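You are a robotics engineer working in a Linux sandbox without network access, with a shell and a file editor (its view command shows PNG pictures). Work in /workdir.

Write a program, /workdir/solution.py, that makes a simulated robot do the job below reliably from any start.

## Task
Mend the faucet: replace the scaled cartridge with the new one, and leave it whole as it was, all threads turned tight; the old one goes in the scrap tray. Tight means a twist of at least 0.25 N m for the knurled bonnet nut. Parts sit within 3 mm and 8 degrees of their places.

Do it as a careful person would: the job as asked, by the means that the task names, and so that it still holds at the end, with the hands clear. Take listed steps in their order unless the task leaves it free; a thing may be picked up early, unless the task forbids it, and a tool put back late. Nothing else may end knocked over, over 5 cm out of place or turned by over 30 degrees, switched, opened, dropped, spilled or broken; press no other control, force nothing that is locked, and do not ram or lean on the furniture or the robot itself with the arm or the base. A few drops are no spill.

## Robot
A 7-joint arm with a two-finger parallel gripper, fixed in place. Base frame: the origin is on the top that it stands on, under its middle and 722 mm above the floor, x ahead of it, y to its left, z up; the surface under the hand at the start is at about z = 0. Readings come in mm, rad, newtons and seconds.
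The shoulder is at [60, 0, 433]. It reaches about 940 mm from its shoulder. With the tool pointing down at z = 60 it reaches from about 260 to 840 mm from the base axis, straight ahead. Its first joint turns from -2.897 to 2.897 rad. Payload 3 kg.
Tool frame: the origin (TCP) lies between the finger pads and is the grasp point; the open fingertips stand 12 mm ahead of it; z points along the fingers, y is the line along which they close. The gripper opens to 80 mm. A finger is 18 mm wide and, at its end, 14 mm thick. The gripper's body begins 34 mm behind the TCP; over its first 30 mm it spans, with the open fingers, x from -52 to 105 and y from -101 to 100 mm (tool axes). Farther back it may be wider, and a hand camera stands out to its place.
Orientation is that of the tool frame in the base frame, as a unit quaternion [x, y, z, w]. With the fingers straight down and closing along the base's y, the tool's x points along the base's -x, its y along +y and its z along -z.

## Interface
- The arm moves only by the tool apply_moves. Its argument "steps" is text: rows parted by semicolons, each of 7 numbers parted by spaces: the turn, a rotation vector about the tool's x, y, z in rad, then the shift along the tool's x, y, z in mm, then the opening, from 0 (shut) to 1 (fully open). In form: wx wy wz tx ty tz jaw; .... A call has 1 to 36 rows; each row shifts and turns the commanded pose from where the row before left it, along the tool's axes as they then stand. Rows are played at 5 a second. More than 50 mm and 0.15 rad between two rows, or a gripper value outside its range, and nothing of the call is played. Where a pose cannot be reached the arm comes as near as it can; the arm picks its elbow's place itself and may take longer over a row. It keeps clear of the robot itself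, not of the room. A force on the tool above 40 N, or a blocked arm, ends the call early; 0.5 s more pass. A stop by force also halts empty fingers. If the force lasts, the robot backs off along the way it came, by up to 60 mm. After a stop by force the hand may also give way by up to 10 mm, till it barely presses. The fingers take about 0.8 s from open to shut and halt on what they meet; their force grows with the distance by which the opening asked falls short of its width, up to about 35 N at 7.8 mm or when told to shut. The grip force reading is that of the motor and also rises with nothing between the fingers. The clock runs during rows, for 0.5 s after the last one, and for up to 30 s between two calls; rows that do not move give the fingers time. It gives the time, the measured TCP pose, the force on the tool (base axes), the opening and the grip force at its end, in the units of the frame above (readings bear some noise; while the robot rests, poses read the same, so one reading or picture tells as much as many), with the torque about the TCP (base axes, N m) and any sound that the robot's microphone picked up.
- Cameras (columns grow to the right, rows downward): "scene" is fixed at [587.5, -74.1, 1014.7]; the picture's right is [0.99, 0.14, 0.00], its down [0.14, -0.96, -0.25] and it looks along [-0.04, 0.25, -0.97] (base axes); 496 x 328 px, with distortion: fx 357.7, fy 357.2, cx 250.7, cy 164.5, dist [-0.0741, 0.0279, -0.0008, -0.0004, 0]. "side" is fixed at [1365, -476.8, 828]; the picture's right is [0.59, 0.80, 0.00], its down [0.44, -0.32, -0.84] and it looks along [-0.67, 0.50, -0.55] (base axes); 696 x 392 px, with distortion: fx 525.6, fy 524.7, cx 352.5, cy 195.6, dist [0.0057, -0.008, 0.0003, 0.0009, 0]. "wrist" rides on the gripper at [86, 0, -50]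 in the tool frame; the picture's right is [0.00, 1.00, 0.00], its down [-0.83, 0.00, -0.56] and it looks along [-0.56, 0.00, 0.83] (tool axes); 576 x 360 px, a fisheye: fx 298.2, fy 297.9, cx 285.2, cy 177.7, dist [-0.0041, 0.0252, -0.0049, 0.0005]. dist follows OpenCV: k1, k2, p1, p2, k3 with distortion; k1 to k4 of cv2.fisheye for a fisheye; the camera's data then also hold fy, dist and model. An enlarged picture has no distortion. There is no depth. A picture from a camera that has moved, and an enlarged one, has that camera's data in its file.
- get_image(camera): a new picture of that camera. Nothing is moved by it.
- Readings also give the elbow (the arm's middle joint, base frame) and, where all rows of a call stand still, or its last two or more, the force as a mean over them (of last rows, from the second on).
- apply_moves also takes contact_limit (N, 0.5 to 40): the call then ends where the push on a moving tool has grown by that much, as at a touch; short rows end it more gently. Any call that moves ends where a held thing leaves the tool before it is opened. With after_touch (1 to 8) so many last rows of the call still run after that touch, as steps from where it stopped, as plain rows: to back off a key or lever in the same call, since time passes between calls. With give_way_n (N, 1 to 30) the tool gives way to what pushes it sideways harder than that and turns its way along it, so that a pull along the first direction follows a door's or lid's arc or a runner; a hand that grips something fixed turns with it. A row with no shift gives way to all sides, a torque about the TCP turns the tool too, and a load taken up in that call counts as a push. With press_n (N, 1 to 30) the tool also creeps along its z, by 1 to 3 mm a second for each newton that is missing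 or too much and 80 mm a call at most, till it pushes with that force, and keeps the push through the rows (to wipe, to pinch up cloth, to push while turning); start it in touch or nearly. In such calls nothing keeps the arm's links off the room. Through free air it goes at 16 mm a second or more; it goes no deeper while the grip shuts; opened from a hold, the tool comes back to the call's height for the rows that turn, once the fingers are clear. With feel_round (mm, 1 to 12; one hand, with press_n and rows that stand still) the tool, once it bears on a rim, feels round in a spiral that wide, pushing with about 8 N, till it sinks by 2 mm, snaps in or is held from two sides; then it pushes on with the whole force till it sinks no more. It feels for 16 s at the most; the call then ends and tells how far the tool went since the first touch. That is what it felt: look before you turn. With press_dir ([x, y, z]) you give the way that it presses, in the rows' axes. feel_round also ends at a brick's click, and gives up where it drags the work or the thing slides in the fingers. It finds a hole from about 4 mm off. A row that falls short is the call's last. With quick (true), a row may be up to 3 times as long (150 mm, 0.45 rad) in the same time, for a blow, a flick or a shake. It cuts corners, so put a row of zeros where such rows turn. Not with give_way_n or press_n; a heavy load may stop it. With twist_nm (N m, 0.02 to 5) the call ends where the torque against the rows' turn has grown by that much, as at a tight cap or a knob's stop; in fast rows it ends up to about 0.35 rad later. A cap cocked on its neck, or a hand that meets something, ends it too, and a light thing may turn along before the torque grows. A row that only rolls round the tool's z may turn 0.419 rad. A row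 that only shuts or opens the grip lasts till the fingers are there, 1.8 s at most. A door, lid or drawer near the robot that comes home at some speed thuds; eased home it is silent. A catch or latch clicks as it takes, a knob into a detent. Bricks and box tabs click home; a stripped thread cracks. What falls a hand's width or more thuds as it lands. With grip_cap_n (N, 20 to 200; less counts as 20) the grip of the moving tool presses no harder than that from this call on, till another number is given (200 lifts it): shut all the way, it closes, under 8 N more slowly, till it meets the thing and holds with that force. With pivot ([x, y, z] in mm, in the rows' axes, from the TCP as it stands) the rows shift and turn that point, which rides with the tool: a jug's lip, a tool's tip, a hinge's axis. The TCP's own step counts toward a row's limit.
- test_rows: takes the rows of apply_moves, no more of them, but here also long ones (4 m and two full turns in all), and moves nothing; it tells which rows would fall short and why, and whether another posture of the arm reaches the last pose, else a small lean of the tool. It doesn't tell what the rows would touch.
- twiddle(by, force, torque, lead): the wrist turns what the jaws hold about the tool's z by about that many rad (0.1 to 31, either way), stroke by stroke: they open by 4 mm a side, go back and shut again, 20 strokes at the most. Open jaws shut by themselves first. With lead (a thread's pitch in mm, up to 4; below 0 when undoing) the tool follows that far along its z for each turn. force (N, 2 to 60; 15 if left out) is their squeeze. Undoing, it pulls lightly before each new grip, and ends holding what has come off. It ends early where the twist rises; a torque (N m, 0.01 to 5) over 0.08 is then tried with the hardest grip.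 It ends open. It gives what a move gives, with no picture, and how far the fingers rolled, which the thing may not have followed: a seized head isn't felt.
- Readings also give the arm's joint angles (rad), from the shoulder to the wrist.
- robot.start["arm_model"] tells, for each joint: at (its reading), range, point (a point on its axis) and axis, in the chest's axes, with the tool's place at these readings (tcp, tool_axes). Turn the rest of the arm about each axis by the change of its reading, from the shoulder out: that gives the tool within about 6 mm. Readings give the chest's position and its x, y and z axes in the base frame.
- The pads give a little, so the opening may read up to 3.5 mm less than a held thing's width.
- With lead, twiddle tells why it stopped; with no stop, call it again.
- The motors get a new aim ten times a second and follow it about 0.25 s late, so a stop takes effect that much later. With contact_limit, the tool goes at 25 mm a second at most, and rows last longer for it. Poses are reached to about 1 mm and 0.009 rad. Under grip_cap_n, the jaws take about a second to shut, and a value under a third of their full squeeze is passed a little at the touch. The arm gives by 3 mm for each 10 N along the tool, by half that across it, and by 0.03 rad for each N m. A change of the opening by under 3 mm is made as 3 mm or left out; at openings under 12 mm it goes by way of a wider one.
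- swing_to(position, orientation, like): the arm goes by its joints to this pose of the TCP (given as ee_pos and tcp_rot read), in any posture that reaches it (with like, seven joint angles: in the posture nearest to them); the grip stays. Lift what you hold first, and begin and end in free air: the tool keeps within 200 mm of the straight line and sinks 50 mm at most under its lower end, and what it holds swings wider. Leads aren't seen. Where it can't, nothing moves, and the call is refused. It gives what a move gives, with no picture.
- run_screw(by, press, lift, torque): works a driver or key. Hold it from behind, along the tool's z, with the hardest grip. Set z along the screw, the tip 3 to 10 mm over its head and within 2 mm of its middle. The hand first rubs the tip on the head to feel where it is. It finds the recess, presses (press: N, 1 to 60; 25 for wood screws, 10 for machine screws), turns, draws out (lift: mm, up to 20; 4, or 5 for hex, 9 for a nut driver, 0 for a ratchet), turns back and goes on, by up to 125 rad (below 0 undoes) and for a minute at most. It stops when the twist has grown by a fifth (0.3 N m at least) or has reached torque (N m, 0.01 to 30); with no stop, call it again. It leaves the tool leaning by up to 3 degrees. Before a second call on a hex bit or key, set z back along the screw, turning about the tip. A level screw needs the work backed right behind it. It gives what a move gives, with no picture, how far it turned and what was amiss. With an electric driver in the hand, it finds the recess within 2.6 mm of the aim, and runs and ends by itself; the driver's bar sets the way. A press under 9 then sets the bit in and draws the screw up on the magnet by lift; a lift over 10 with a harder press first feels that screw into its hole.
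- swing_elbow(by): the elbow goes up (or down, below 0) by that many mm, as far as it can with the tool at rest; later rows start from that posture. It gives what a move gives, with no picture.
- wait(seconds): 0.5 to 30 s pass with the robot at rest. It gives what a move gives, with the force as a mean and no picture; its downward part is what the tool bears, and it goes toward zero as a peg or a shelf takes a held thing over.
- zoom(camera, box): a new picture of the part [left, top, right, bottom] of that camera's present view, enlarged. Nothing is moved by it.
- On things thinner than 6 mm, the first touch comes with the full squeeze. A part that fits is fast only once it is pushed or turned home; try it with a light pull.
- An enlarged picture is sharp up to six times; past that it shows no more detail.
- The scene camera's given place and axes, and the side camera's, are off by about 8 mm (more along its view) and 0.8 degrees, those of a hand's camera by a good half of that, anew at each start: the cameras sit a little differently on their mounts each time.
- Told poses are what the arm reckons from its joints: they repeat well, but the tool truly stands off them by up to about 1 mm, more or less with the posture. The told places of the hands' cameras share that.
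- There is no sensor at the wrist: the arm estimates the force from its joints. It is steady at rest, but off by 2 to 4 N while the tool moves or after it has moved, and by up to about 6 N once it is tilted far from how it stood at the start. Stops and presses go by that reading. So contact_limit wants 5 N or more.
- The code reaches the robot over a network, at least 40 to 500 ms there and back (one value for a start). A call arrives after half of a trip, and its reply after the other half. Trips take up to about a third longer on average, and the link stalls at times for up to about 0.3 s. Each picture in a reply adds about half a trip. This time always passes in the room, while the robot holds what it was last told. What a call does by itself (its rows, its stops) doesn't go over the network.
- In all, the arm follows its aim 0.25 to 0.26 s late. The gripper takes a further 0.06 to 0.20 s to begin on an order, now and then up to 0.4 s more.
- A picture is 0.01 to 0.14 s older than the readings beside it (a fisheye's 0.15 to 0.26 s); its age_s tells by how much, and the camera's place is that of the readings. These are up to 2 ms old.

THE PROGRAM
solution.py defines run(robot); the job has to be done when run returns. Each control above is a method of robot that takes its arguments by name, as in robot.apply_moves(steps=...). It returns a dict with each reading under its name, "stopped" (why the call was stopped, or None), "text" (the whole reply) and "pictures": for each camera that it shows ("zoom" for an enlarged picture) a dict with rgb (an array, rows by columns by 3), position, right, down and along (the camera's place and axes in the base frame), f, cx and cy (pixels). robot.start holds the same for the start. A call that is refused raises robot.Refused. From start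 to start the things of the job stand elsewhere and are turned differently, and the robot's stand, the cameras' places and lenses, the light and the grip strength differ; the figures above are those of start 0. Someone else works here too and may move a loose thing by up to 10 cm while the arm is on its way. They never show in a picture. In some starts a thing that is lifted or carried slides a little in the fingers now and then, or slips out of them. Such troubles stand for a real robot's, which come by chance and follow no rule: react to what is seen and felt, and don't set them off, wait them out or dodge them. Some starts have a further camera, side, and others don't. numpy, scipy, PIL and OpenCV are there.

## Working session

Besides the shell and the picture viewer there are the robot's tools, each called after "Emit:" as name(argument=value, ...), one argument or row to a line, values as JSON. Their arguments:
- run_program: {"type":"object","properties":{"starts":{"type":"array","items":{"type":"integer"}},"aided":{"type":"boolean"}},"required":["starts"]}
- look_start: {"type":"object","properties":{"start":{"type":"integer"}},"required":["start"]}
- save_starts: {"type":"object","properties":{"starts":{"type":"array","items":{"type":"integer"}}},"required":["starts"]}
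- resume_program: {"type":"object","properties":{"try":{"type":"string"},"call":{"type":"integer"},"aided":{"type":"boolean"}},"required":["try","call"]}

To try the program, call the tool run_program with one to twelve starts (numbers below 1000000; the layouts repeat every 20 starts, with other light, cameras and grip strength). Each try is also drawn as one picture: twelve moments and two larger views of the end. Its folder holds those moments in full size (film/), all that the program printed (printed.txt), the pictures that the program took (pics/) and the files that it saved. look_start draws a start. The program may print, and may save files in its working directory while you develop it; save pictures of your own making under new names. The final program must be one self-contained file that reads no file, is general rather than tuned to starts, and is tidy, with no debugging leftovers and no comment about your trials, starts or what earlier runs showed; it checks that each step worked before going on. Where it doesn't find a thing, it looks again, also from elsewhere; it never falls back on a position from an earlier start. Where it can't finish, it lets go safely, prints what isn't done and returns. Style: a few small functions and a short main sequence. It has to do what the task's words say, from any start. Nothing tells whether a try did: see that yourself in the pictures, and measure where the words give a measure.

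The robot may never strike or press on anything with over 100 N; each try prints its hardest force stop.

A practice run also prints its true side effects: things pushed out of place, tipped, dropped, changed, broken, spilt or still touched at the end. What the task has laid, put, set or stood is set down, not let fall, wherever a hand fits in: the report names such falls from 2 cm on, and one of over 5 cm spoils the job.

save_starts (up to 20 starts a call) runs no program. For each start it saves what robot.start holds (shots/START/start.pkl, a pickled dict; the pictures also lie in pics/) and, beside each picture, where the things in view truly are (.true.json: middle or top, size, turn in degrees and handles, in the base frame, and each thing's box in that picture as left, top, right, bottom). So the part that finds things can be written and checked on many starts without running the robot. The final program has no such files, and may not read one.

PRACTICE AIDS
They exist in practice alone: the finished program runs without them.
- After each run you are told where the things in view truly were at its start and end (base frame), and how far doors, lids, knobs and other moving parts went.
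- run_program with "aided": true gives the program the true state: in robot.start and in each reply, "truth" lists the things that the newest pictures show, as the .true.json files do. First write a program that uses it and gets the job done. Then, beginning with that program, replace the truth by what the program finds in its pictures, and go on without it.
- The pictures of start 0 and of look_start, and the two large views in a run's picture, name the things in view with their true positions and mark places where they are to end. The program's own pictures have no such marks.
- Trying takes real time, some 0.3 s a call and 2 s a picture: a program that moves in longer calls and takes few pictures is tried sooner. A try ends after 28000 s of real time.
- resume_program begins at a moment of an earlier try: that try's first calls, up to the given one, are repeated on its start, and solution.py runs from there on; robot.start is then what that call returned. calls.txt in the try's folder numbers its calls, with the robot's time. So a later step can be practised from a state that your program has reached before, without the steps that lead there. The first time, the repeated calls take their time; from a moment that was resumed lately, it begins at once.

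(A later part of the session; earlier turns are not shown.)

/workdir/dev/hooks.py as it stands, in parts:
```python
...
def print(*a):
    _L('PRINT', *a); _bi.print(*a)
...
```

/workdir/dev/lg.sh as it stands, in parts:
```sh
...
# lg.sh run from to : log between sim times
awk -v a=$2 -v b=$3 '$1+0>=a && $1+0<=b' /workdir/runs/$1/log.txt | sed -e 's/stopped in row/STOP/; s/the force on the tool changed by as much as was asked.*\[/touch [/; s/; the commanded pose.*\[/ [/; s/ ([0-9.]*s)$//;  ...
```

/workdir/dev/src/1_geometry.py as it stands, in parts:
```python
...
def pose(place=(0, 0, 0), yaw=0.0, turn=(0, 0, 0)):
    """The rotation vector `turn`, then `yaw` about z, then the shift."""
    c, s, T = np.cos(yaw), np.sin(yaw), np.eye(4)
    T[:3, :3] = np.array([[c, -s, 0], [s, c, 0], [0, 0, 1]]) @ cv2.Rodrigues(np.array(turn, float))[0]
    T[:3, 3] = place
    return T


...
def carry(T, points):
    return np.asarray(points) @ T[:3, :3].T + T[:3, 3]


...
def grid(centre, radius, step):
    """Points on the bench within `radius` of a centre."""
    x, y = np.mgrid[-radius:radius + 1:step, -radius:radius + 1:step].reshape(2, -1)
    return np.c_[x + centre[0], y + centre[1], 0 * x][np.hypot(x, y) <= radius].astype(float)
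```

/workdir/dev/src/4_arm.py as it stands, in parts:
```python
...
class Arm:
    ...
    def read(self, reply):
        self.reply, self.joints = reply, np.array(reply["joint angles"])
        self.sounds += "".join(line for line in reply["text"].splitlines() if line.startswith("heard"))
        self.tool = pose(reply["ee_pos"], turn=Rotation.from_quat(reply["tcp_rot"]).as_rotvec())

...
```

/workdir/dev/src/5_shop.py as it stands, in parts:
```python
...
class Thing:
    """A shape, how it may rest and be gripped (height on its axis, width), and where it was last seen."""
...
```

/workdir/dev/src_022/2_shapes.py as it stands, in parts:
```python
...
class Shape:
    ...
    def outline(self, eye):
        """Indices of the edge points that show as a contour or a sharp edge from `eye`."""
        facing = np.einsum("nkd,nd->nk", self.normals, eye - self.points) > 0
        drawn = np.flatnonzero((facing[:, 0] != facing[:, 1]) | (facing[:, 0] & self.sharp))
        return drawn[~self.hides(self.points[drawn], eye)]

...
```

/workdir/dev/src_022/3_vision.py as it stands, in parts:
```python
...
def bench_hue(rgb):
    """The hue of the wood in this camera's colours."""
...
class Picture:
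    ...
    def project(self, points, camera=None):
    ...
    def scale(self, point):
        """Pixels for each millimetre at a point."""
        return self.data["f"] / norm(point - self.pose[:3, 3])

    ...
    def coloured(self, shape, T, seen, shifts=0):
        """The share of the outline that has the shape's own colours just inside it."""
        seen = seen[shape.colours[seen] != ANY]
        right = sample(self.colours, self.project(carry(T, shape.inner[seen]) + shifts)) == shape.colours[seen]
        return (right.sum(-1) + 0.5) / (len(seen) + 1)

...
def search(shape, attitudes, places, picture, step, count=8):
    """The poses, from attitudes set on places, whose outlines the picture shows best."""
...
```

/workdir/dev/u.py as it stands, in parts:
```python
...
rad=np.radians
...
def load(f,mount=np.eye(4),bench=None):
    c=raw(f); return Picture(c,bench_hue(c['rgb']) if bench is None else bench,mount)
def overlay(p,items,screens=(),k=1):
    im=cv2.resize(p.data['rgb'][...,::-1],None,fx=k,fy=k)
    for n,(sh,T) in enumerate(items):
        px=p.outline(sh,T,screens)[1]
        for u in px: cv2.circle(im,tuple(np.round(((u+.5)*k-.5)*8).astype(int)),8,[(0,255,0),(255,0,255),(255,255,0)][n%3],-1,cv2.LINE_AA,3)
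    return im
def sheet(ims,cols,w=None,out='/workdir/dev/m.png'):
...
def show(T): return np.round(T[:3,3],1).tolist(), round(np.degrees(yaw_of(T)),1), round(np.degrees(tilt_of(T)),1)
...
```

```bash
cd /workdir; grep -h "take lever w" runs/025_*/log.txt | awk '$1<130{print $10}' | tr '\n' ' '; cat > solution.py <<'E'
import numpy as np, cv2
def run(robot):
    def tr():
        r=robot.get_image(camera='scene'); return [(t.get('centre'), t.get('tilt')) for t in r['truth'] if 'lever' in t['name']]
    def mv(*rows):
        return robot.apply_moves(steps=';'.join(' '.join(map(str,x)) for x in rows))
    Z=lambda d,j=0:(0,0,0,0,0,d,j)
    snd=lambda r:[l[6:] for l in r['text'].split('\n') if l.startswith('heard')]
    r=mv(*[Z(1.5)]*13,Z(0)); print('down',r['ee_pos'],r['ft_force'])
    for j in (.62,.72,.85):
        r=mv(Z(0,j),Z(0,j),Z(0,j)); print('open',r['ee_pos'],r['width'],r['ft_force'],r['stopped'],tr())
    for i in range(7):
        mv(Z(0),Z(0),Z(0))
        a=mv(*[Z(1.5)]*11,Z(0),Z(0)); mv(Z(-6),Z(-6),Z(0))
        b=mv(*[Z(-1.5)]*16,Z(0))
        c=mv(*[Z(1.5)]*13,Z(0))
        r=mv(Z(0,.66),Z(0,.66),Z(0,.66)); print(snd(a),snd(b),r['ee_pos'],r['width'],r['ft_force'],r['stopped'])
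E
```

```text
h60 h120 h-90 h60 h60 h-90 h-90 h-120 h-90 h-60 h-90 h60 h-90 
```

Emit:
resume_program(
  try="runs/025_start55",
  call=30,
  aided=true,
)

```text
start 55: the program ran to its end; ended at 198 s after 49 calls; force stops 0; side effects: wj lever is still touched; picture: runs/033_start55/film.png
truly, at the start (base frame, mm): new cartridge middle [262.0, 256.0, 32.0], turned 116.0 degrees; knurled bonnet nut middle [329.0, 350.0, 93.0], turned 45.0 degrees; faucet lever middle [352.0, 327.0, 129.0], turned 45.0 degrees; scrap tray top [534.0, 527.0, 4.0], turned 45.0 degrees
truly, at the end (base frame, mm): new cartridge middle [262.0, 256.0, 32.0], turned 116.0 degrees; knurled bonnet nut middle [329.0, 350.0, 93.0], turned 45.0 degrees; faucet lever middle [351.0, 326.0, 135.0], turned 45.0 degrees; scaled cartridge middle [330.0, 349.0, 98.0], turned 45.0 degrees; scrap tray top [534.0, 527.0, 4.0], turned 45.0 degrees; scrap tray middle [534.0, 527.0, 14.0], turned 45.0 degrees; faucet leaflet middle [181.0, 650.0, 133.0], turned 45.0 degrees
down [328.3, 351.2, 131.0] [1.0, 0.0, -1.6]
open [329.6, 352.6, 131.1] 49.3 [4.2, 3.9, -1.4] None [([351.0, 327.0, 135.0], 1)]
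open [332.1, 355.0, 131.2] 56.6 [7.1, 7.4, -2.1] None [([351.0, 327.0, 135.0], 2)]
open [335.3, 358.1, 131.1] 66.1 [9.0, 8.1, -1.9] None [([351.0, 326.0, 135.0], 3)]
[' snap'] [' pop'] [330.6, 353.3, 130.8] 51.8 [6.3, 4.3, -1.4] None
[' snap'] [' pop'] [330.3, 353.3, 130.7] 51.8 [6.1, 5.0, -0.1] None
[' snap'] [' pop'] [330.5, 353.2, 131.4] 51.8 [5.7, 4.8, 0.8] None
[' snap'] [' pop'] [330.3, 353.5, 131.2] 51.8 [7.3, 6.2, -1.8] None
[' snap'] [' pop'] [330.4, 353.1, 131.2] 51.8 [6.6, 7.0, -0.1] None
[' snap'] [' pop'] [330.3, 353.2, 131.1] 51.8 [6.1, 5.4, -0.9] None
[' snap'] [' pop'] [330.6, 353.4, 131.3] 51.8 [5.8, 5.1, -1.6] None
```

```bash
cd /workdir; cat > solution.py <<'E'
import numpy as np, cv2
def run(robot):
    def tr():
        r=robot.get_image(camera='scene'); return [(t.get('centre'), t.get('tilt')) for t in r['truth'] if 'lever' in t['name']]
    def mv(*rows):
        return robot.apply_moves(steps=';'.join(' '.join(map(str,x)) for x in rows))
    Z=lambda d,j=0:(0,0,0,0,0,d,j)
    r=mv(*[Z(1.5)]*23,Z(0),Z(0)); mv(Z(-5),Z(-5),Z(0))
    r=mv(Z(0,1),Z(0,1),Z(0,1),Z(0,1)); print('open',r['ee_pos'],r['width'],r['ft_force'],r['stopped'],tr())
    robot.zoom(camera='wrist',box=[270,260,370,360])
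    for i in range(6):
        r=mv((0,0,0,0,3,0,1),Z(0,1),Z(0,1)); print(r['ee_pos'],r['width'],r['ft_force'],r['stopped'],tr())
        if np.hypot(*r['ft_force'][:2])<4: break
E
```

```text
(no output)
```

Emit:
resume_program(
  try="runs/025_start55",
  call=30,
  aided=true,
)

```text
start 55: the program ran to its end; ended at 94 s after 7 calls; force stops 0; side effects: none; picture: runs/034_start55/film.png
truly, at the start (base frame, mm): new cartridge middle [262.0, 256.0, 32.0], turned 116.0 degrees; knurled bonnet nut middle [329.0, 350.0, 93.0], turned 45.0 degrees; faucet lever middle [352.0, 327.0, 129.0], turned 45.0 degrees; scrap tray top [534.0, 527.0, 4.0], turned 45.0 degrees
truly, at the end (base frame, mm): new cartridge middle [262.0, 256.0, 32.0], turned 116.0 degrees; knurled bonnet nut middle [329.0, 350.0, 93.0], turned 45.0 degrees; faucet lever middle [352.0, 327.0, 129.0], turned 45.0 degrees; scrap tray top [534.0, 527.0, 4.0], turned 45.0 degrees; scrap tray middle [534.0, 527.0, 14.0], turned 45.0 degrees; faucet leaflet middle [181.0, 650.0, 133.0], turned 45.0 degrees
open [328.3, 350.8, 126.1] 79.8 [-0.3, 0.0, 1.6] None [([352.0, 327.0, 129.0], 0)]
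[326.1, 348.5, 126.0] 79.8 [0.2, 1.0, 1.0] None [([352.0, 327.0, 129.0], 0)]
```

```bash
cd /workdir; cat > solution.py <<'E'
import numpy as np, cv2
def run(robot):
    def mv(*rows,**k):
        return robot.apply_moves(steps=';'.join(' '.join(map(str,x)) for x in rows),**k)
    Z=lambda d,j=0:(0,0,0,0,0,d,j)
    snd=lambda r:[l[6:] for l in r['text'].split('\n') if l.startswith('heard')]
    r=mv(*[Z(1.5)]*23,Z(0),Z(0)); mv(Z(-5),Z(-5),Z(0))
    for j in (.62,.7,.8,.9,1):
        r=mv(Z(0,j),Z(0,j)); print('open',r['ee_pos'],r['width'],r['ft_force'])
    for i in range(8):
        mv(Z(0),Z(0),Z(0))
        b=mv(*[Z(-1.5)]*16,Z(0))
        c=mv(*[Z(1.5)]*13,Z(0))
        r=mv(Z(0,.66),Z(0,.66),Z(0,.66)); print(snd(b),r['ee_pos'],r['width'],r['ft_force'],r['stopped'])
        mv(Z(0),Z(0),Z(0))
        a=mv(*[Z(1.5)]*10,Z(0),Z(0)); mv(Z(-5),Z(-5.5),Z(0)); mv(Z(0,1),Z(0,1),Z(0,1),Z(0,1))
E
```

```text
(no output)
```

Emit:
resume_program(
  try="runs/025_start55",
  call=30,
)

```text
start 55: the program ran to its end; ended at 243 s after 71 calls; force stops 1, the hardest at 42 N; side effects: none; picture: runs/035_start55/film.png
truly, at the start (base frame, mm): new cartridge middle [262.0, 256.0, 32.0], turned 116.0 degrees; knurled bonnet nut middle [329.0, 350.0, 93.0], turned 45.0 degrees; faucet lever middle [352.0, 327.0, 129.0], turned 45.0 degrees; scrap tray top [534.0, 527.0, 4.0], turned 45.0 degrees
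truly, at the end (base frame, mm): new cartridge middle [262.0, 256.0, 32.0], turned 116.0 degrees; knurled bonnet nut middle [329.0, 350.0, 93.0], turned 45.0 degrees; faucet lever middle [352.0, 327.0, 129.0], turned 45.0 degrees; scrap tray top [534.0, 527.0, 4.0], turned 45.0 degrees; scrap tray middle [534.0, 527.0, 14.0], turned 45.0 degrees; faucet leaflet middle [181.0, 650.0, 133.0], turned 45.0 degrees
open [330.0, 352.4, 126.1] 49.0 [5.7, 4.3, -0.2]
open [330.1, 352.5, 125.9] 55.7 [1.7, 0.1, 0.8]
open [330.1, 352.5, 126.0] 63.8 [1.6, 0.1, 0.7]
open [330.1, 352.5, 125.9] 71.7 [1.7, 0.1, 0.6]
open [330.1, 352.5, 125.9] 79.8 [1.6, 0.1, 0.7]
[' pop'] [328.5, 351.4, 130.3] 52.9 [0.7, 0.1, 2.1] None
[] [328.6, 350.7, 143.9] 52.4 [1.4, -0.8, 0.8] None
[' pop'] [328.6, 350.8, 144.4] 53.5 [1.0, 0.0, 1.6] None
[' pop'] [328.4, 350.9, 143.6] 53.5 [0.9, 0.2, 3.3] None
[' pop'] [328.2, 351.1, 143.6] 53.5 [1.2, -0.8, 0.9] None
[' pop'] [327.9, 351.0, 143.6] 53.5 [0.4, -0.7, 1.9] None
[' pop'] [328.1, 350.8, 143.7] 53.5 [2.2, 0.6, 1.2] None
[' pop'] [328.4, 350.6, 143.7] 53.5 [0.6, 0.1, 0.4] None
```

```bash
cd /workdir; grep  "lever\|travel" runs/025_start53/log.txt | grep -v "spot" | sed -e 's/ ([0-9.]*s)$//' | cut -c1-130 | awk '$1>716 && $1<790'; cat >> dev/u.py <<'E'
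import re
def mount_of(run):
    l=[x for x in open(f'/workdir/runs/{run}/log.txt') if 'calibrate mount' in x][-1]
    a,b=[np.array(x.split(),float) for x in re.findall(r'\[([-0-9. e]+)\]',l)[:2]]
    m=re.search(r'F \[([-0-9., ]+)\] y([-0-9.]+)',l)
    return pose(a,turn=rad(b)), pose(np.array(m[1].split(','),float),rad(float(m[2])))
def pics(run,kind='zoom'):
    M,F=mount_of(run); bench=bench_hue(cv2.imread(f'/workdir/runs/{run}/pics/000_wrist.png')[...,::-1])
    return {int(f.split('/')[-1].split('_')[0]):(lambda f=f: load(f,M,bench)) for f in sorted(glob.glob(f'/workdir/runs/{run}/pics/*_{kind}.png'))},F
E
```

```text
 717.4 c316 travel [347.6, 440.9, 242.9] h-90 l0 q[1.0, 0.2, 0.0, 2.3, -0.0, 0.6, -0.6]
 721.0 c318 travel [398.5, 490.1, 242.9] h0 l0 q[0.7, 0.4, 0.2, 2.1, -0.1, 0.7, -2.1]
 721.0 c319 refine lever n5 p2 [345.8, 483.6, 49.3] y143.3 t177.3 q0.33
 721.0 c319 refine lever n1 p2 [345.9, 483.5, 49.4] y142.1 t177.5 q0.33
 727.0 c320 travel [281.4, 475.2, 246.7] h-180 l0 q[1.3, 0.2, -0.2, 2.3, 0.1, 0.6, 1.1]
 727.0 c321 refine lever n1 p1 [342.5, 471.2, 6.4] y-0.4 t4.3 q0.02
 727.0 c321 refine lever n8 p1 [337.0, 492.2, 23.2] y113.7 t89.9 q0.67
 728.9 c322 travel [297.1, 475.7, 250.4] h-180 l0 q[1.3, 0.2, -0.2, 2.3, 0.1, 0.6, 1.0]
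 732.4 c324 travel [346.4, 424.9, 250.4] h-90 l0 q[1.1, 0.2, -0.1, 2.4, 0.0, 0.6, -0.6]
 732.4 c325 refine lever n5 p2 [337.9, 492.3, 21.6] y111.4 t90.4 q0.41
 732.4 c325 refine lever n1 p2 [337.9, 492.2, 21.6] y111.4 t90.4 q0.41
 732.4 c325 take lever None
 737.0 c326 travel [339.5, 489.4, 68.5] h-60 l40 q[1.5, 0.9, -0.3, 1.7, -0.3, 1.0, -0.6]
 739.1 c329 refine lever n1 p1 [338.0, 492.9, 22.5] y112.4 t90.3 q0.26
 739.1 c329 PRINT Mishap: the lever has been moved.
 742.8 c330 travel [347.3, 416.0, 246.7] h-90 l0 q[1.1, 0.2, -0.1, 2.4, 0.0, 0.6, -0.6]
 742.8 c331 refine lever n1 p1 [338.4, 491.3, 25.3] y111.8 t90.5 q0.33
 742.8 c331 refine lever n8 p1 [347.4, 483.5, 33.0] y-34.5 t175.6 q0.26
 744.9 c332 travel [347.4, 423.8, 252.3] h-90 l0 q[1.1, 0.2, -0.1, 2.4, 0.0, 0.6, -0.6]
 748.5 c334 travel [398.2, 473.0, 252.3] h0 l0 q[0.9, 0.3, 0.1, 2.1, -0.1, 0.7, -2.2]
 748.5 c335 refine lever n5 p2 [338.0, 492.8, 21.8] y110.9 t90.9 q0.32
 748.5 c335 refine lever n1 p2 [338.0, 492.8, 21.8] y110.9 t91.1 q0.31
 754.5 c336 travel [288.5, 476.4, 246.7] h-180 l0 q[1.4, 0.2, -0.3, 2.3, 0.1, 0.6, 1.0]
 754.5 c337 refine lever n1 p1 [347.4, 473.7, 2.3] y-0.2 t6.2 q0.02
 754.5 c337 refine lever n8 p1 [335.5, 491.0, 20.1] y117.1 t89.2 q0.47
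 756.4 c338 travel [295.7, 474.6, 247.6] h-180 l0 q[1.4, 0.2, -0.3, 2.3, 0.1, 0.6, 1.0]
 759.9 c340 travel [345.0, 423.7, 247.6] h-90 l0 q[1.1, 0.2, -0.1, 2.4, 0.0, 0.6, -0.6]
 759.9 c341 refine lever n5 p2 [337.6, 492.2, 22.4] y113.4 t90.5 q0.49
 759.9 c341 refine lever n1 p2 [337.7, 492.3, 22.4] y111.7 t90.5 q0.42
 759.9 c341 take lever None
 764.5 c342 travel [339.3, 489.5, 69.3] h-60 l40 q[1.5, 0.9, -0.4, 1.7, -0.2, 1.0, -0.7]
 766.6 c345 refine lever n1 p1 [337.8, 492.8, 23.0] y112.4 t90.5 q0.27
 766.6 c345 PRINT Mishap: the lever has been moved.
 770.3 c346 travel [347.1, 415.8, 246.7] h-90 l0 q[1.2, 0.2, -0.2, 2.4, 0.1, 0.6, -0.6]
 770.3 c347 refine lever n1 p1 [338.1, 491.4, 25.0] y111.4 t90.5 q0.31
 770.3 c347 refine lever n8 p1 [345.2, 489.6, 34.8] y-71.8 t174.0 q0.29
 772.4 c348 travel [347.3, 423.9, 252.0] h-90 l0 q[1.2, 0.2, -0.2, 2.4, 0.1, 0.6, -0.6]
 776.0 c350 travel [398.1, 473.2, 252.0] h0 l0 q[0.9, 0.3, 0.0, 2.1, -0.0, 0.7, -2.2]
 776.0 c351 refine lever n5 p2 [338.1, 492.9, 21.6] y111.3 t90.9 q0.37
 776.0 c351 refine lever n1 p2 [338.1, 492.9, 21.6] y111.3 t90.9 q0.37
 782.1 c352 travel [288.3, 476.2, 246.7] h-180 l0 q[1.5, 0.2, -0.4, 2.3, 0.2, 0.6, 1.0]
 782.1 c353 refine lever n1 p1 [348.6, 473.9, 0.3] y-0.9 t6.2 q0.02
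 782.1 c353 refine lever n8 p1 [337.5, 492.1, 22.1] y114.0 t90.0 q0.66
 784.0 c354 travel [297.6, 475.6, 249.3] h-180 l0 q[1.5, 0.3, -0.4, 2.3, 0.2, 0.6, 1.0]
 787.5 c356 travel [346.9, 424.8, 249.3] h-90 l0 q[1.2, 0.2, -0.2, 2.4, 0.1, 0.6, -0.6]
 787.5 c357 refine lever n5 p2 [338.1, 492.6, 22.0] y111.6 t90.3 q0.46
 787.5 c357 refine lever n1 p2 [338.1, 492.6, 22.0] y111.6 t90.3 q0.45
 787.5 c357 take lever None
```

```bash
cd /workdir; cat > dev/t.py <<'E'
exec(open('/workdir/dev/u.py').read())
lever=Thing("lever", LEVER, 3.5, (UPRIGHT, UPSIDE_DOWN, ON_SIDE, (0, -np.pi / 2, 0)), [(9, 44)])
ims=[]
for run,c in (('025_start53',(338,492,0)),('025_start60',(488,7,0))):
    P,F=pics(run); ks=list(P)[-5:]; best=[]
    for k in ks[:3]:
        p=P[k]()
        for T in search(LEVER,lever.attitudes,grid(c,70,3.5),p,3.5):
            best.append(fit(LEVER,T,[(p,[])],(8,8,8,.2,.2,.3),5,.6))
    T,q=max(best,key=lambda e:e[1]); print(show(T),q,T[2,:3].round(2))
    for k in ks[1:]:
        p=P[k](); T2,q=fit(LEVER,T,[(p,[])],(3,3,3,.05,.05,.05),3,.6); seen=p.outline(LEVER,T2)[0]
        print(k,round(q,2),'col',round(p.coloured(LEVER,T2,seen),2))
        im=overlay(p,[(LEVER,T2)]); u=p.project(carry(T2,(0,-25,20))).astype(int); s=int(75*p.scale(T2[:3,3]))
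        im=cv2.copyMakeBorder(im,400,400,400,400,cv2.BORDER_CONSTANT)[u[1]+400-s:u[1]+400+s,u[0]+400-s:u[0]+400+s]; ims.append(cv2.resize(im,(400,400)))
sheet(ims,4)
E
rm -f dev/m.png; python3 dev/t.py
```

```text
([336.7, 492.0, 24.6], np.float64(113.3), np.float64(90.2)) 0.7264801508851305 [ 0.99  0.12 -0.  ]
449 0.69 col 0.81
451 0.72 col 0.8
453 0.52 col 0.47
457 0.32 col 0.29
([489.3, 7.7, 23.4], np.float64(-42.8), np.float64(90.8)) 0.6632012372792623 [-0.99  0.14 -0.01]
380 0.49 col 0.47
382 0.67 col 0.61
384 0.72 col 0.6
386 0.54 col 0.45
```

View /workdir/dev/m.png

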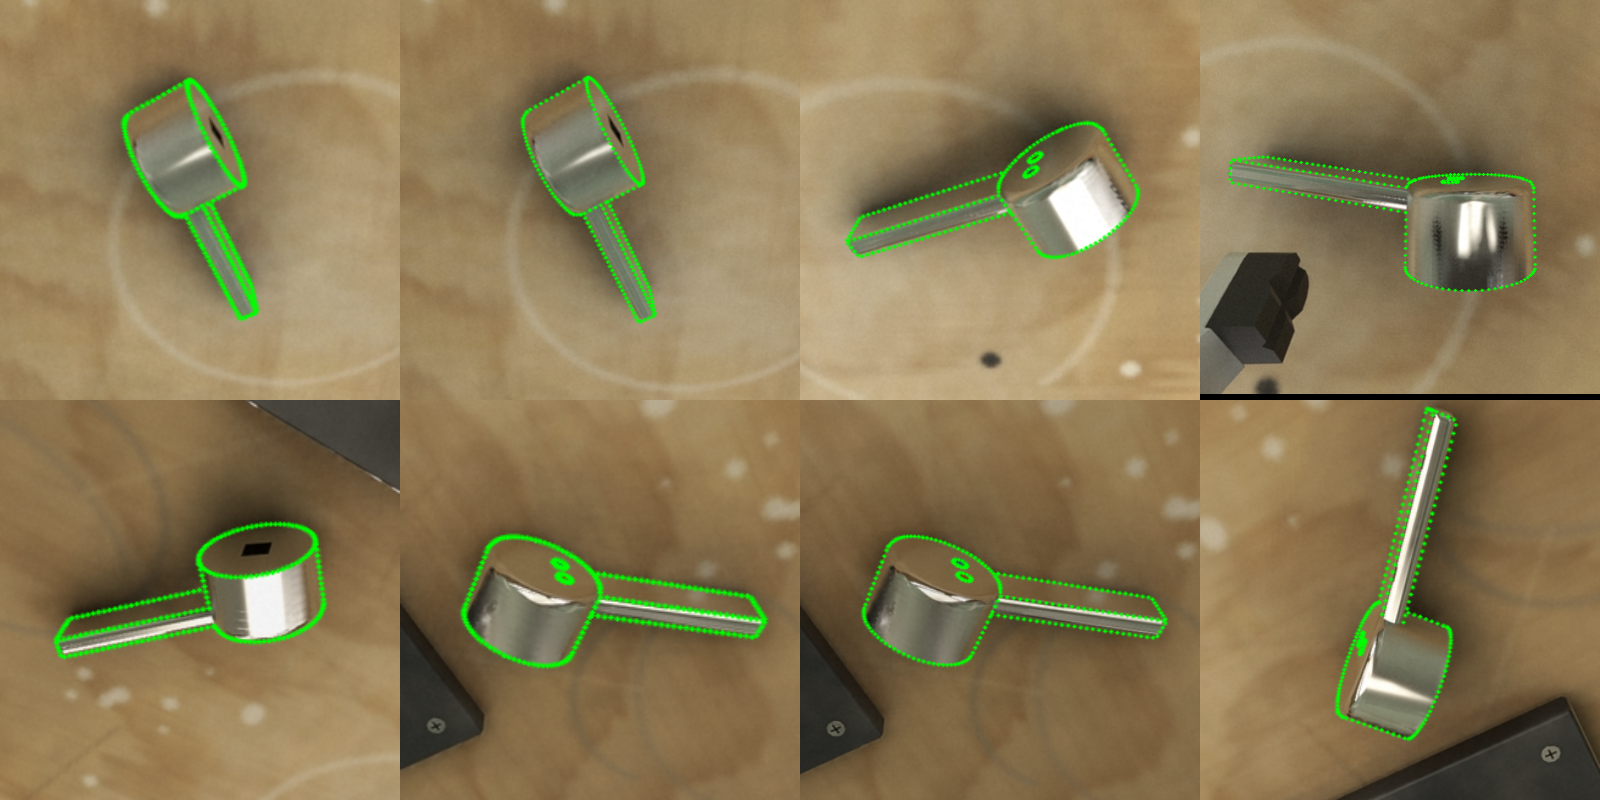

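```bash
cd /workdir; grep  "n8 p1\|travel\|PRINT" runs/025_start55/log.txt | sed -e 's/ ([0-9.]*s)$//; s/ q\[.*//' | cut -c1-100 | awk '$1>545 && $1<680' | grep -B1 "n8\|PRINT" | grep -v "^--" | head -36; echo; grep  "lever\|PRINT\|>" runs/025_start61/log.txt | grep -v spot | sed -e 's/ ([0-9.]*s)$//; s/ q\[.*//' | cut -c1-140 | awk '$1>590 && $1<640'
```

```text
 553.8 c251 travel [279.4, 225.7, 247.5] h-90 l26
 553.8 c252 refine lever n8 p1 [350.8, 242.1, 33.4] y-140.0 t102.5 q0.42
 560.2 c255 travel [384.8, 230.2, 256.3] h0 l0
 565.1 c258 refine lever n8 p1 [315.5, 21.6, 35.2] y42.2 t178.5 q0.41
 575.7 c263 travel [428.4, -58.9, 246.7] h-150 l0
 575.7 c264 refine lever n8 p1 [572.5, 61.5, 21.7] y129.2 t82.8 q0.32
 587.0 c269 travel [708.4, -79.2, 246.7] h-60 l0
 587.0 c270 refine lever n8 p1 [740.9, 100.5, 38.0] y108.3 t176.4 q0.24
 595.0 c271 travel [729.5, 142.5, 246.7] h-30 l0
 595.0 c272 refine lever n8 p1 [624.3, 101.1, 23.1] y133.8 t109.6 q0.24
 600.0 c273 travel [729.5, 342.5, 246.7] h-30 l0
 600.0 c274 refine lever n8 p1 [755.6, 425.3, 35.4] y14.2 t176.1 q0.24
 603.1 c275 travel [529.5, 342.5, 246.7] h-30 l0
 603.1 c276 refine lever n8 p1 [331.7, 352.8, 47.5] y-10.6 t177.0 q0.35
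 610.6 c279 travel [356.5, 395.7, 254.7] h60 l0
 610.6 c280 PRINT Mishap: the lever is nowhere to be seen.
 616.4 c281 travel [450.0, 120.0, 246.7] h-120 l0
 616.4 c282 refine lever n8 p1 [401.4, 284.2, 22.9] y-51.1 t95.4 q0.39
 625.0 c287 travel [427.6, 199.5, 246.7] h150 l0
 625.0 c288 refine lever n8 p1 [572.6, 97.9, 22.6] y142.5 t92.5 q0.22
 632.3 c289 travel [537.0, 171.8, 246.7] h0 l0
 632.3 c290 refine lever n8 p1 [387.2, 293.4, 48.2] y147.0 t177.8 q0.29
 641.5 c295 travel [286.1, 367.6, 253.4] h-30 l11
 641.5 c296 refine lever n8 p1 [332.7, 347.9, 139.6] y162.8 t177.8 q0.75
 651.3 c301 travel [306.6, 218.0, 247.5] h-120 l26
 651.3 c302 refine lever n8 p1 [270.7, 321.8, 35.5] y50.5 t104.1 q0.39
 664.8 c307 travel [359.2, -167.1, 196.7] h-60 l-26
 664.8 c308 refine lever n8 p1 [307.1, 7.9, 35.4] y169.2 t176.0 q0.23
 668.1 c309 travel [529.5, -57.5, 246.7] h-30 l0
 668.1 c310 refine lever n8 p1 [431.5, -142.0, 21.3] y115.0 t90.5 q0.28

 599.4 c220   > {'twist_nm': 0.35} [234.6, 530.7, 99.3] h180 l0 w51.8 F [-3.3, -2.9, -0.4] T [0.83, 0.37, -0.04]  []
 618.3 c226   > {'twist_nm': 0.35} [235.8, 529.0, 99.3] h-62 l0 w51.8 F [-1.3, -1.3, 0.0] T [0.42, -0.81, -0.82] stopped in row 20: the torq
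 620.2 c227   > {} [235.7, 529.0, 99.3] h-64 l0 w52.2 F [1.6, 0.8, 0.0] T [0.29, -0.63, -0.09]  []
 621.9 c228   > {} [235.6, 529.1, 99.3] h-67 l0 w52.2 F [-1.1, 1.1, 0.8] T [-0.01, -1.04, 0.37]  []
 623.7 c229   > {} [235.5, 529.2, 99.2] h-70 l0 w51.8 F [0.1, 0.6, 2.0] T [0.15, 0.22, 0.8]  []
 625.5 c230   > {} [235.4, 529.4, 99.2] h-73 l0 w52.2 F [1.2, 1.3, 1.6] T [0.04, 0.47, 1.02]  []
```

```bash
cd /workdir; grep  "lever\|PRINT\|>\|travel" runs/025_start61/log.txt | grep -v "spot\|n5 p2" | sed -e 's/ ([0-9.]*s)$//; s/stopped in row/STOP/' | cut -c1-150 | awk '$1>640 && $1<700'; grep  "scaled" runs/025_start64/log.txt | grep -v "spot\|n5 p2" | sed -e 's/ ([0-9.]*s)$//' | cut -c1-150 | tail -6; grep "calibrate" runs/025_start6[014]/log.txt | sed 's/.* F //'; ls shots
```

```text
 640.1 c238 travel [320.2, 478.7, 261.5] h0 l0 q[0.5, 0.3, 0.6, 2.2, -0.2, 0.7, -1.9]
 640.1 c239 refine lever n1 p1 [270.9, 477.2, 11.3] y74.5 t2.2 q0.76
 644.5 c240 travel [270.8, 428.5, 258.5] h-90 l0 q[0.6, 0.1, 0.5, 2.5, -0.1, 0.6, -0.4]
 644.5 c241 refine lever n1 p2 [271.8, 477.3, 13.6] y74.2 t2.8 q0.69
 644.5 c241 refine lever n1 p2 [271.2, 478.3, 13.7] y73.9 t0.0 q0.57
 652.7 c243 travel [273.5, 475.8, 71.2] h-46 l-17 q[1.0, 0.7, 0.2, 2.2, 0.8, 0.2, -2.0]
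 655.5 c246 refine lever n1 p1 [271.5, 477.9, 13.6] y73.8 t2.7 q0.64
 657.6 c247   > {} [273.9, 476.3, 71.6] h-46 l-17 w70.3 F [-1.4, -2.0, 3.0] T [-0.12, -0.06, -0.13] STOP 2: the force on the tool passed its limit at 
 659.1 c248   > {'contact_limit': 8} [275.2, 478.3, 70.2] h-46 l-17 w60.3 F [1.6, 0.5, 3.2] T [-0.03, -0.01, -0.19] STOP 3: the force on the tool chan
 659.1 c248 PRINT Mishap: the hand met something on its way to the lever.
 662.2 c249 travel [295.9, 436.3, 260.9] h-60 l0 q[1.4, 0.1, -0.4, 2.4, 0.1, 0.6, -1.1]
 662.2 c250 refine lever n1 p1 [270.4, 478.7, 13.5] y75.3 t2.1 q0.76
 666.7 c251 travel [228.6, 454.0, 260.8] h-150 l0 q[1.7, 0.1, -0.5, 2.4, 0.1, 0.6, 0.6]
 666.7 c252 refine lever n1 p2 [270.7, 478.3, 13.6] y75.1 t1.7 q0.75
 666.7 c252 refine lever n1 p2 [270.9, 478.6, 14.2] y74.8 t0.0 q0.74
 676.3 c254 travel [273.1, 476.4, 71.6] h-45 l-20 q[0.9, 0.7, 0.2, 2.2, 0.9, 0.2, -2.1]
 679.1 c257 refine lever n1 p1 [270.9, 478.3, 14.1] y75.4 t0.0 q0.59
 681.4 c258   > {} [274.8, 476.2, 67.4] h-45 l-20 w55.1 F [0.8, -0.1, 1.1] T [-0.04, 0.01, -0.27] STOP 3: the force on the tool passed its limit at 40
 684.2 c259   > {'contact_limit': 8} [273.0, 476.5, 35.2] h-45 l-20 w51.1 F [0.4, -0.4, 2.5] T [0.28, -0.12, -0.14] STOP 8: the force on the tool chan
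 684.2 c259 PRINT Mishap: the hand met something on its way to the lever.
 687.9 c260 travel [295.9, 435.8, 261.4] h-60 l0 q[1.5, 0.1, -0.4, 2.4, 0.1, 0.6, -1.1]
 687.9 c261 refine lever n1 p1 [270.2, 478.4, 12.9] y75.4 t2.2 q0.75
 692.4 c262 travel [228.4, 453.7, 260.1] h-150 l0 q[1.7, 0.1, -0.5, 2.4, 0.1, 0.6, 0.6]
 692.4 c263 refine lever n1 p2 [270.6, 478.3, 13.4] y75.0 t1.5 q0.74
 692.4 c263 refine lever n1 p2 [270.9, 478.5, 13.5] y74.9 t0.0 q0.73
 692.4 c263 take lever None
 692.4 c263 take lever None
 692.4 c263 PRINT Mishap: the hand cannot get at the lever.
 698.2 c264 travel [228.4, 453.5, 260.8] h-150 l0 q[1.7, 0.1, -0.5, 2.4, 0.1, 0.6, 0.6]
 698.2 c265 refine lever n1 p1 [272.9, 478.3, 7.5] y75.6 t4.8 q0.71
 362.8 c170 take scaled cartridge None
 365.8 c172 refine scaled cartridge n1 p1 [358.6, 447.0, 30.1] y37.7 t88.7 q0.69
 369.4 c174 refine scaled cartridge n1 p2 [358.5, 446.9, 29.6] y38.6 t88.7 q0.70
 369.4 c174 refine scaled cartridge n11 p2 [358.1, 447.4, 29.8] y127.4 t89.2 q0.71
 369.4 c174 PRINT Mishap: the hand cannot get at the scaled cartridge.
 369.4 c174 PRINT Stopped, as the hand cannot get at the scaled cartridge. Not done: put the scaled cartridge in the tray; fit the new cartridge; scre
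[530.3, 164.3, 0.4] y-0.2 t0.0 (1.5s)
[235.4, 531.0, -0.2] y90.0 t0.1 (1.4s)
[328.2, 420.7, 0.1] y45.2 t0.0 (1.6s)
0
1
10
11
12
13
14
15
16
17
18
19
2
3
4
5
6
7
8
9
```

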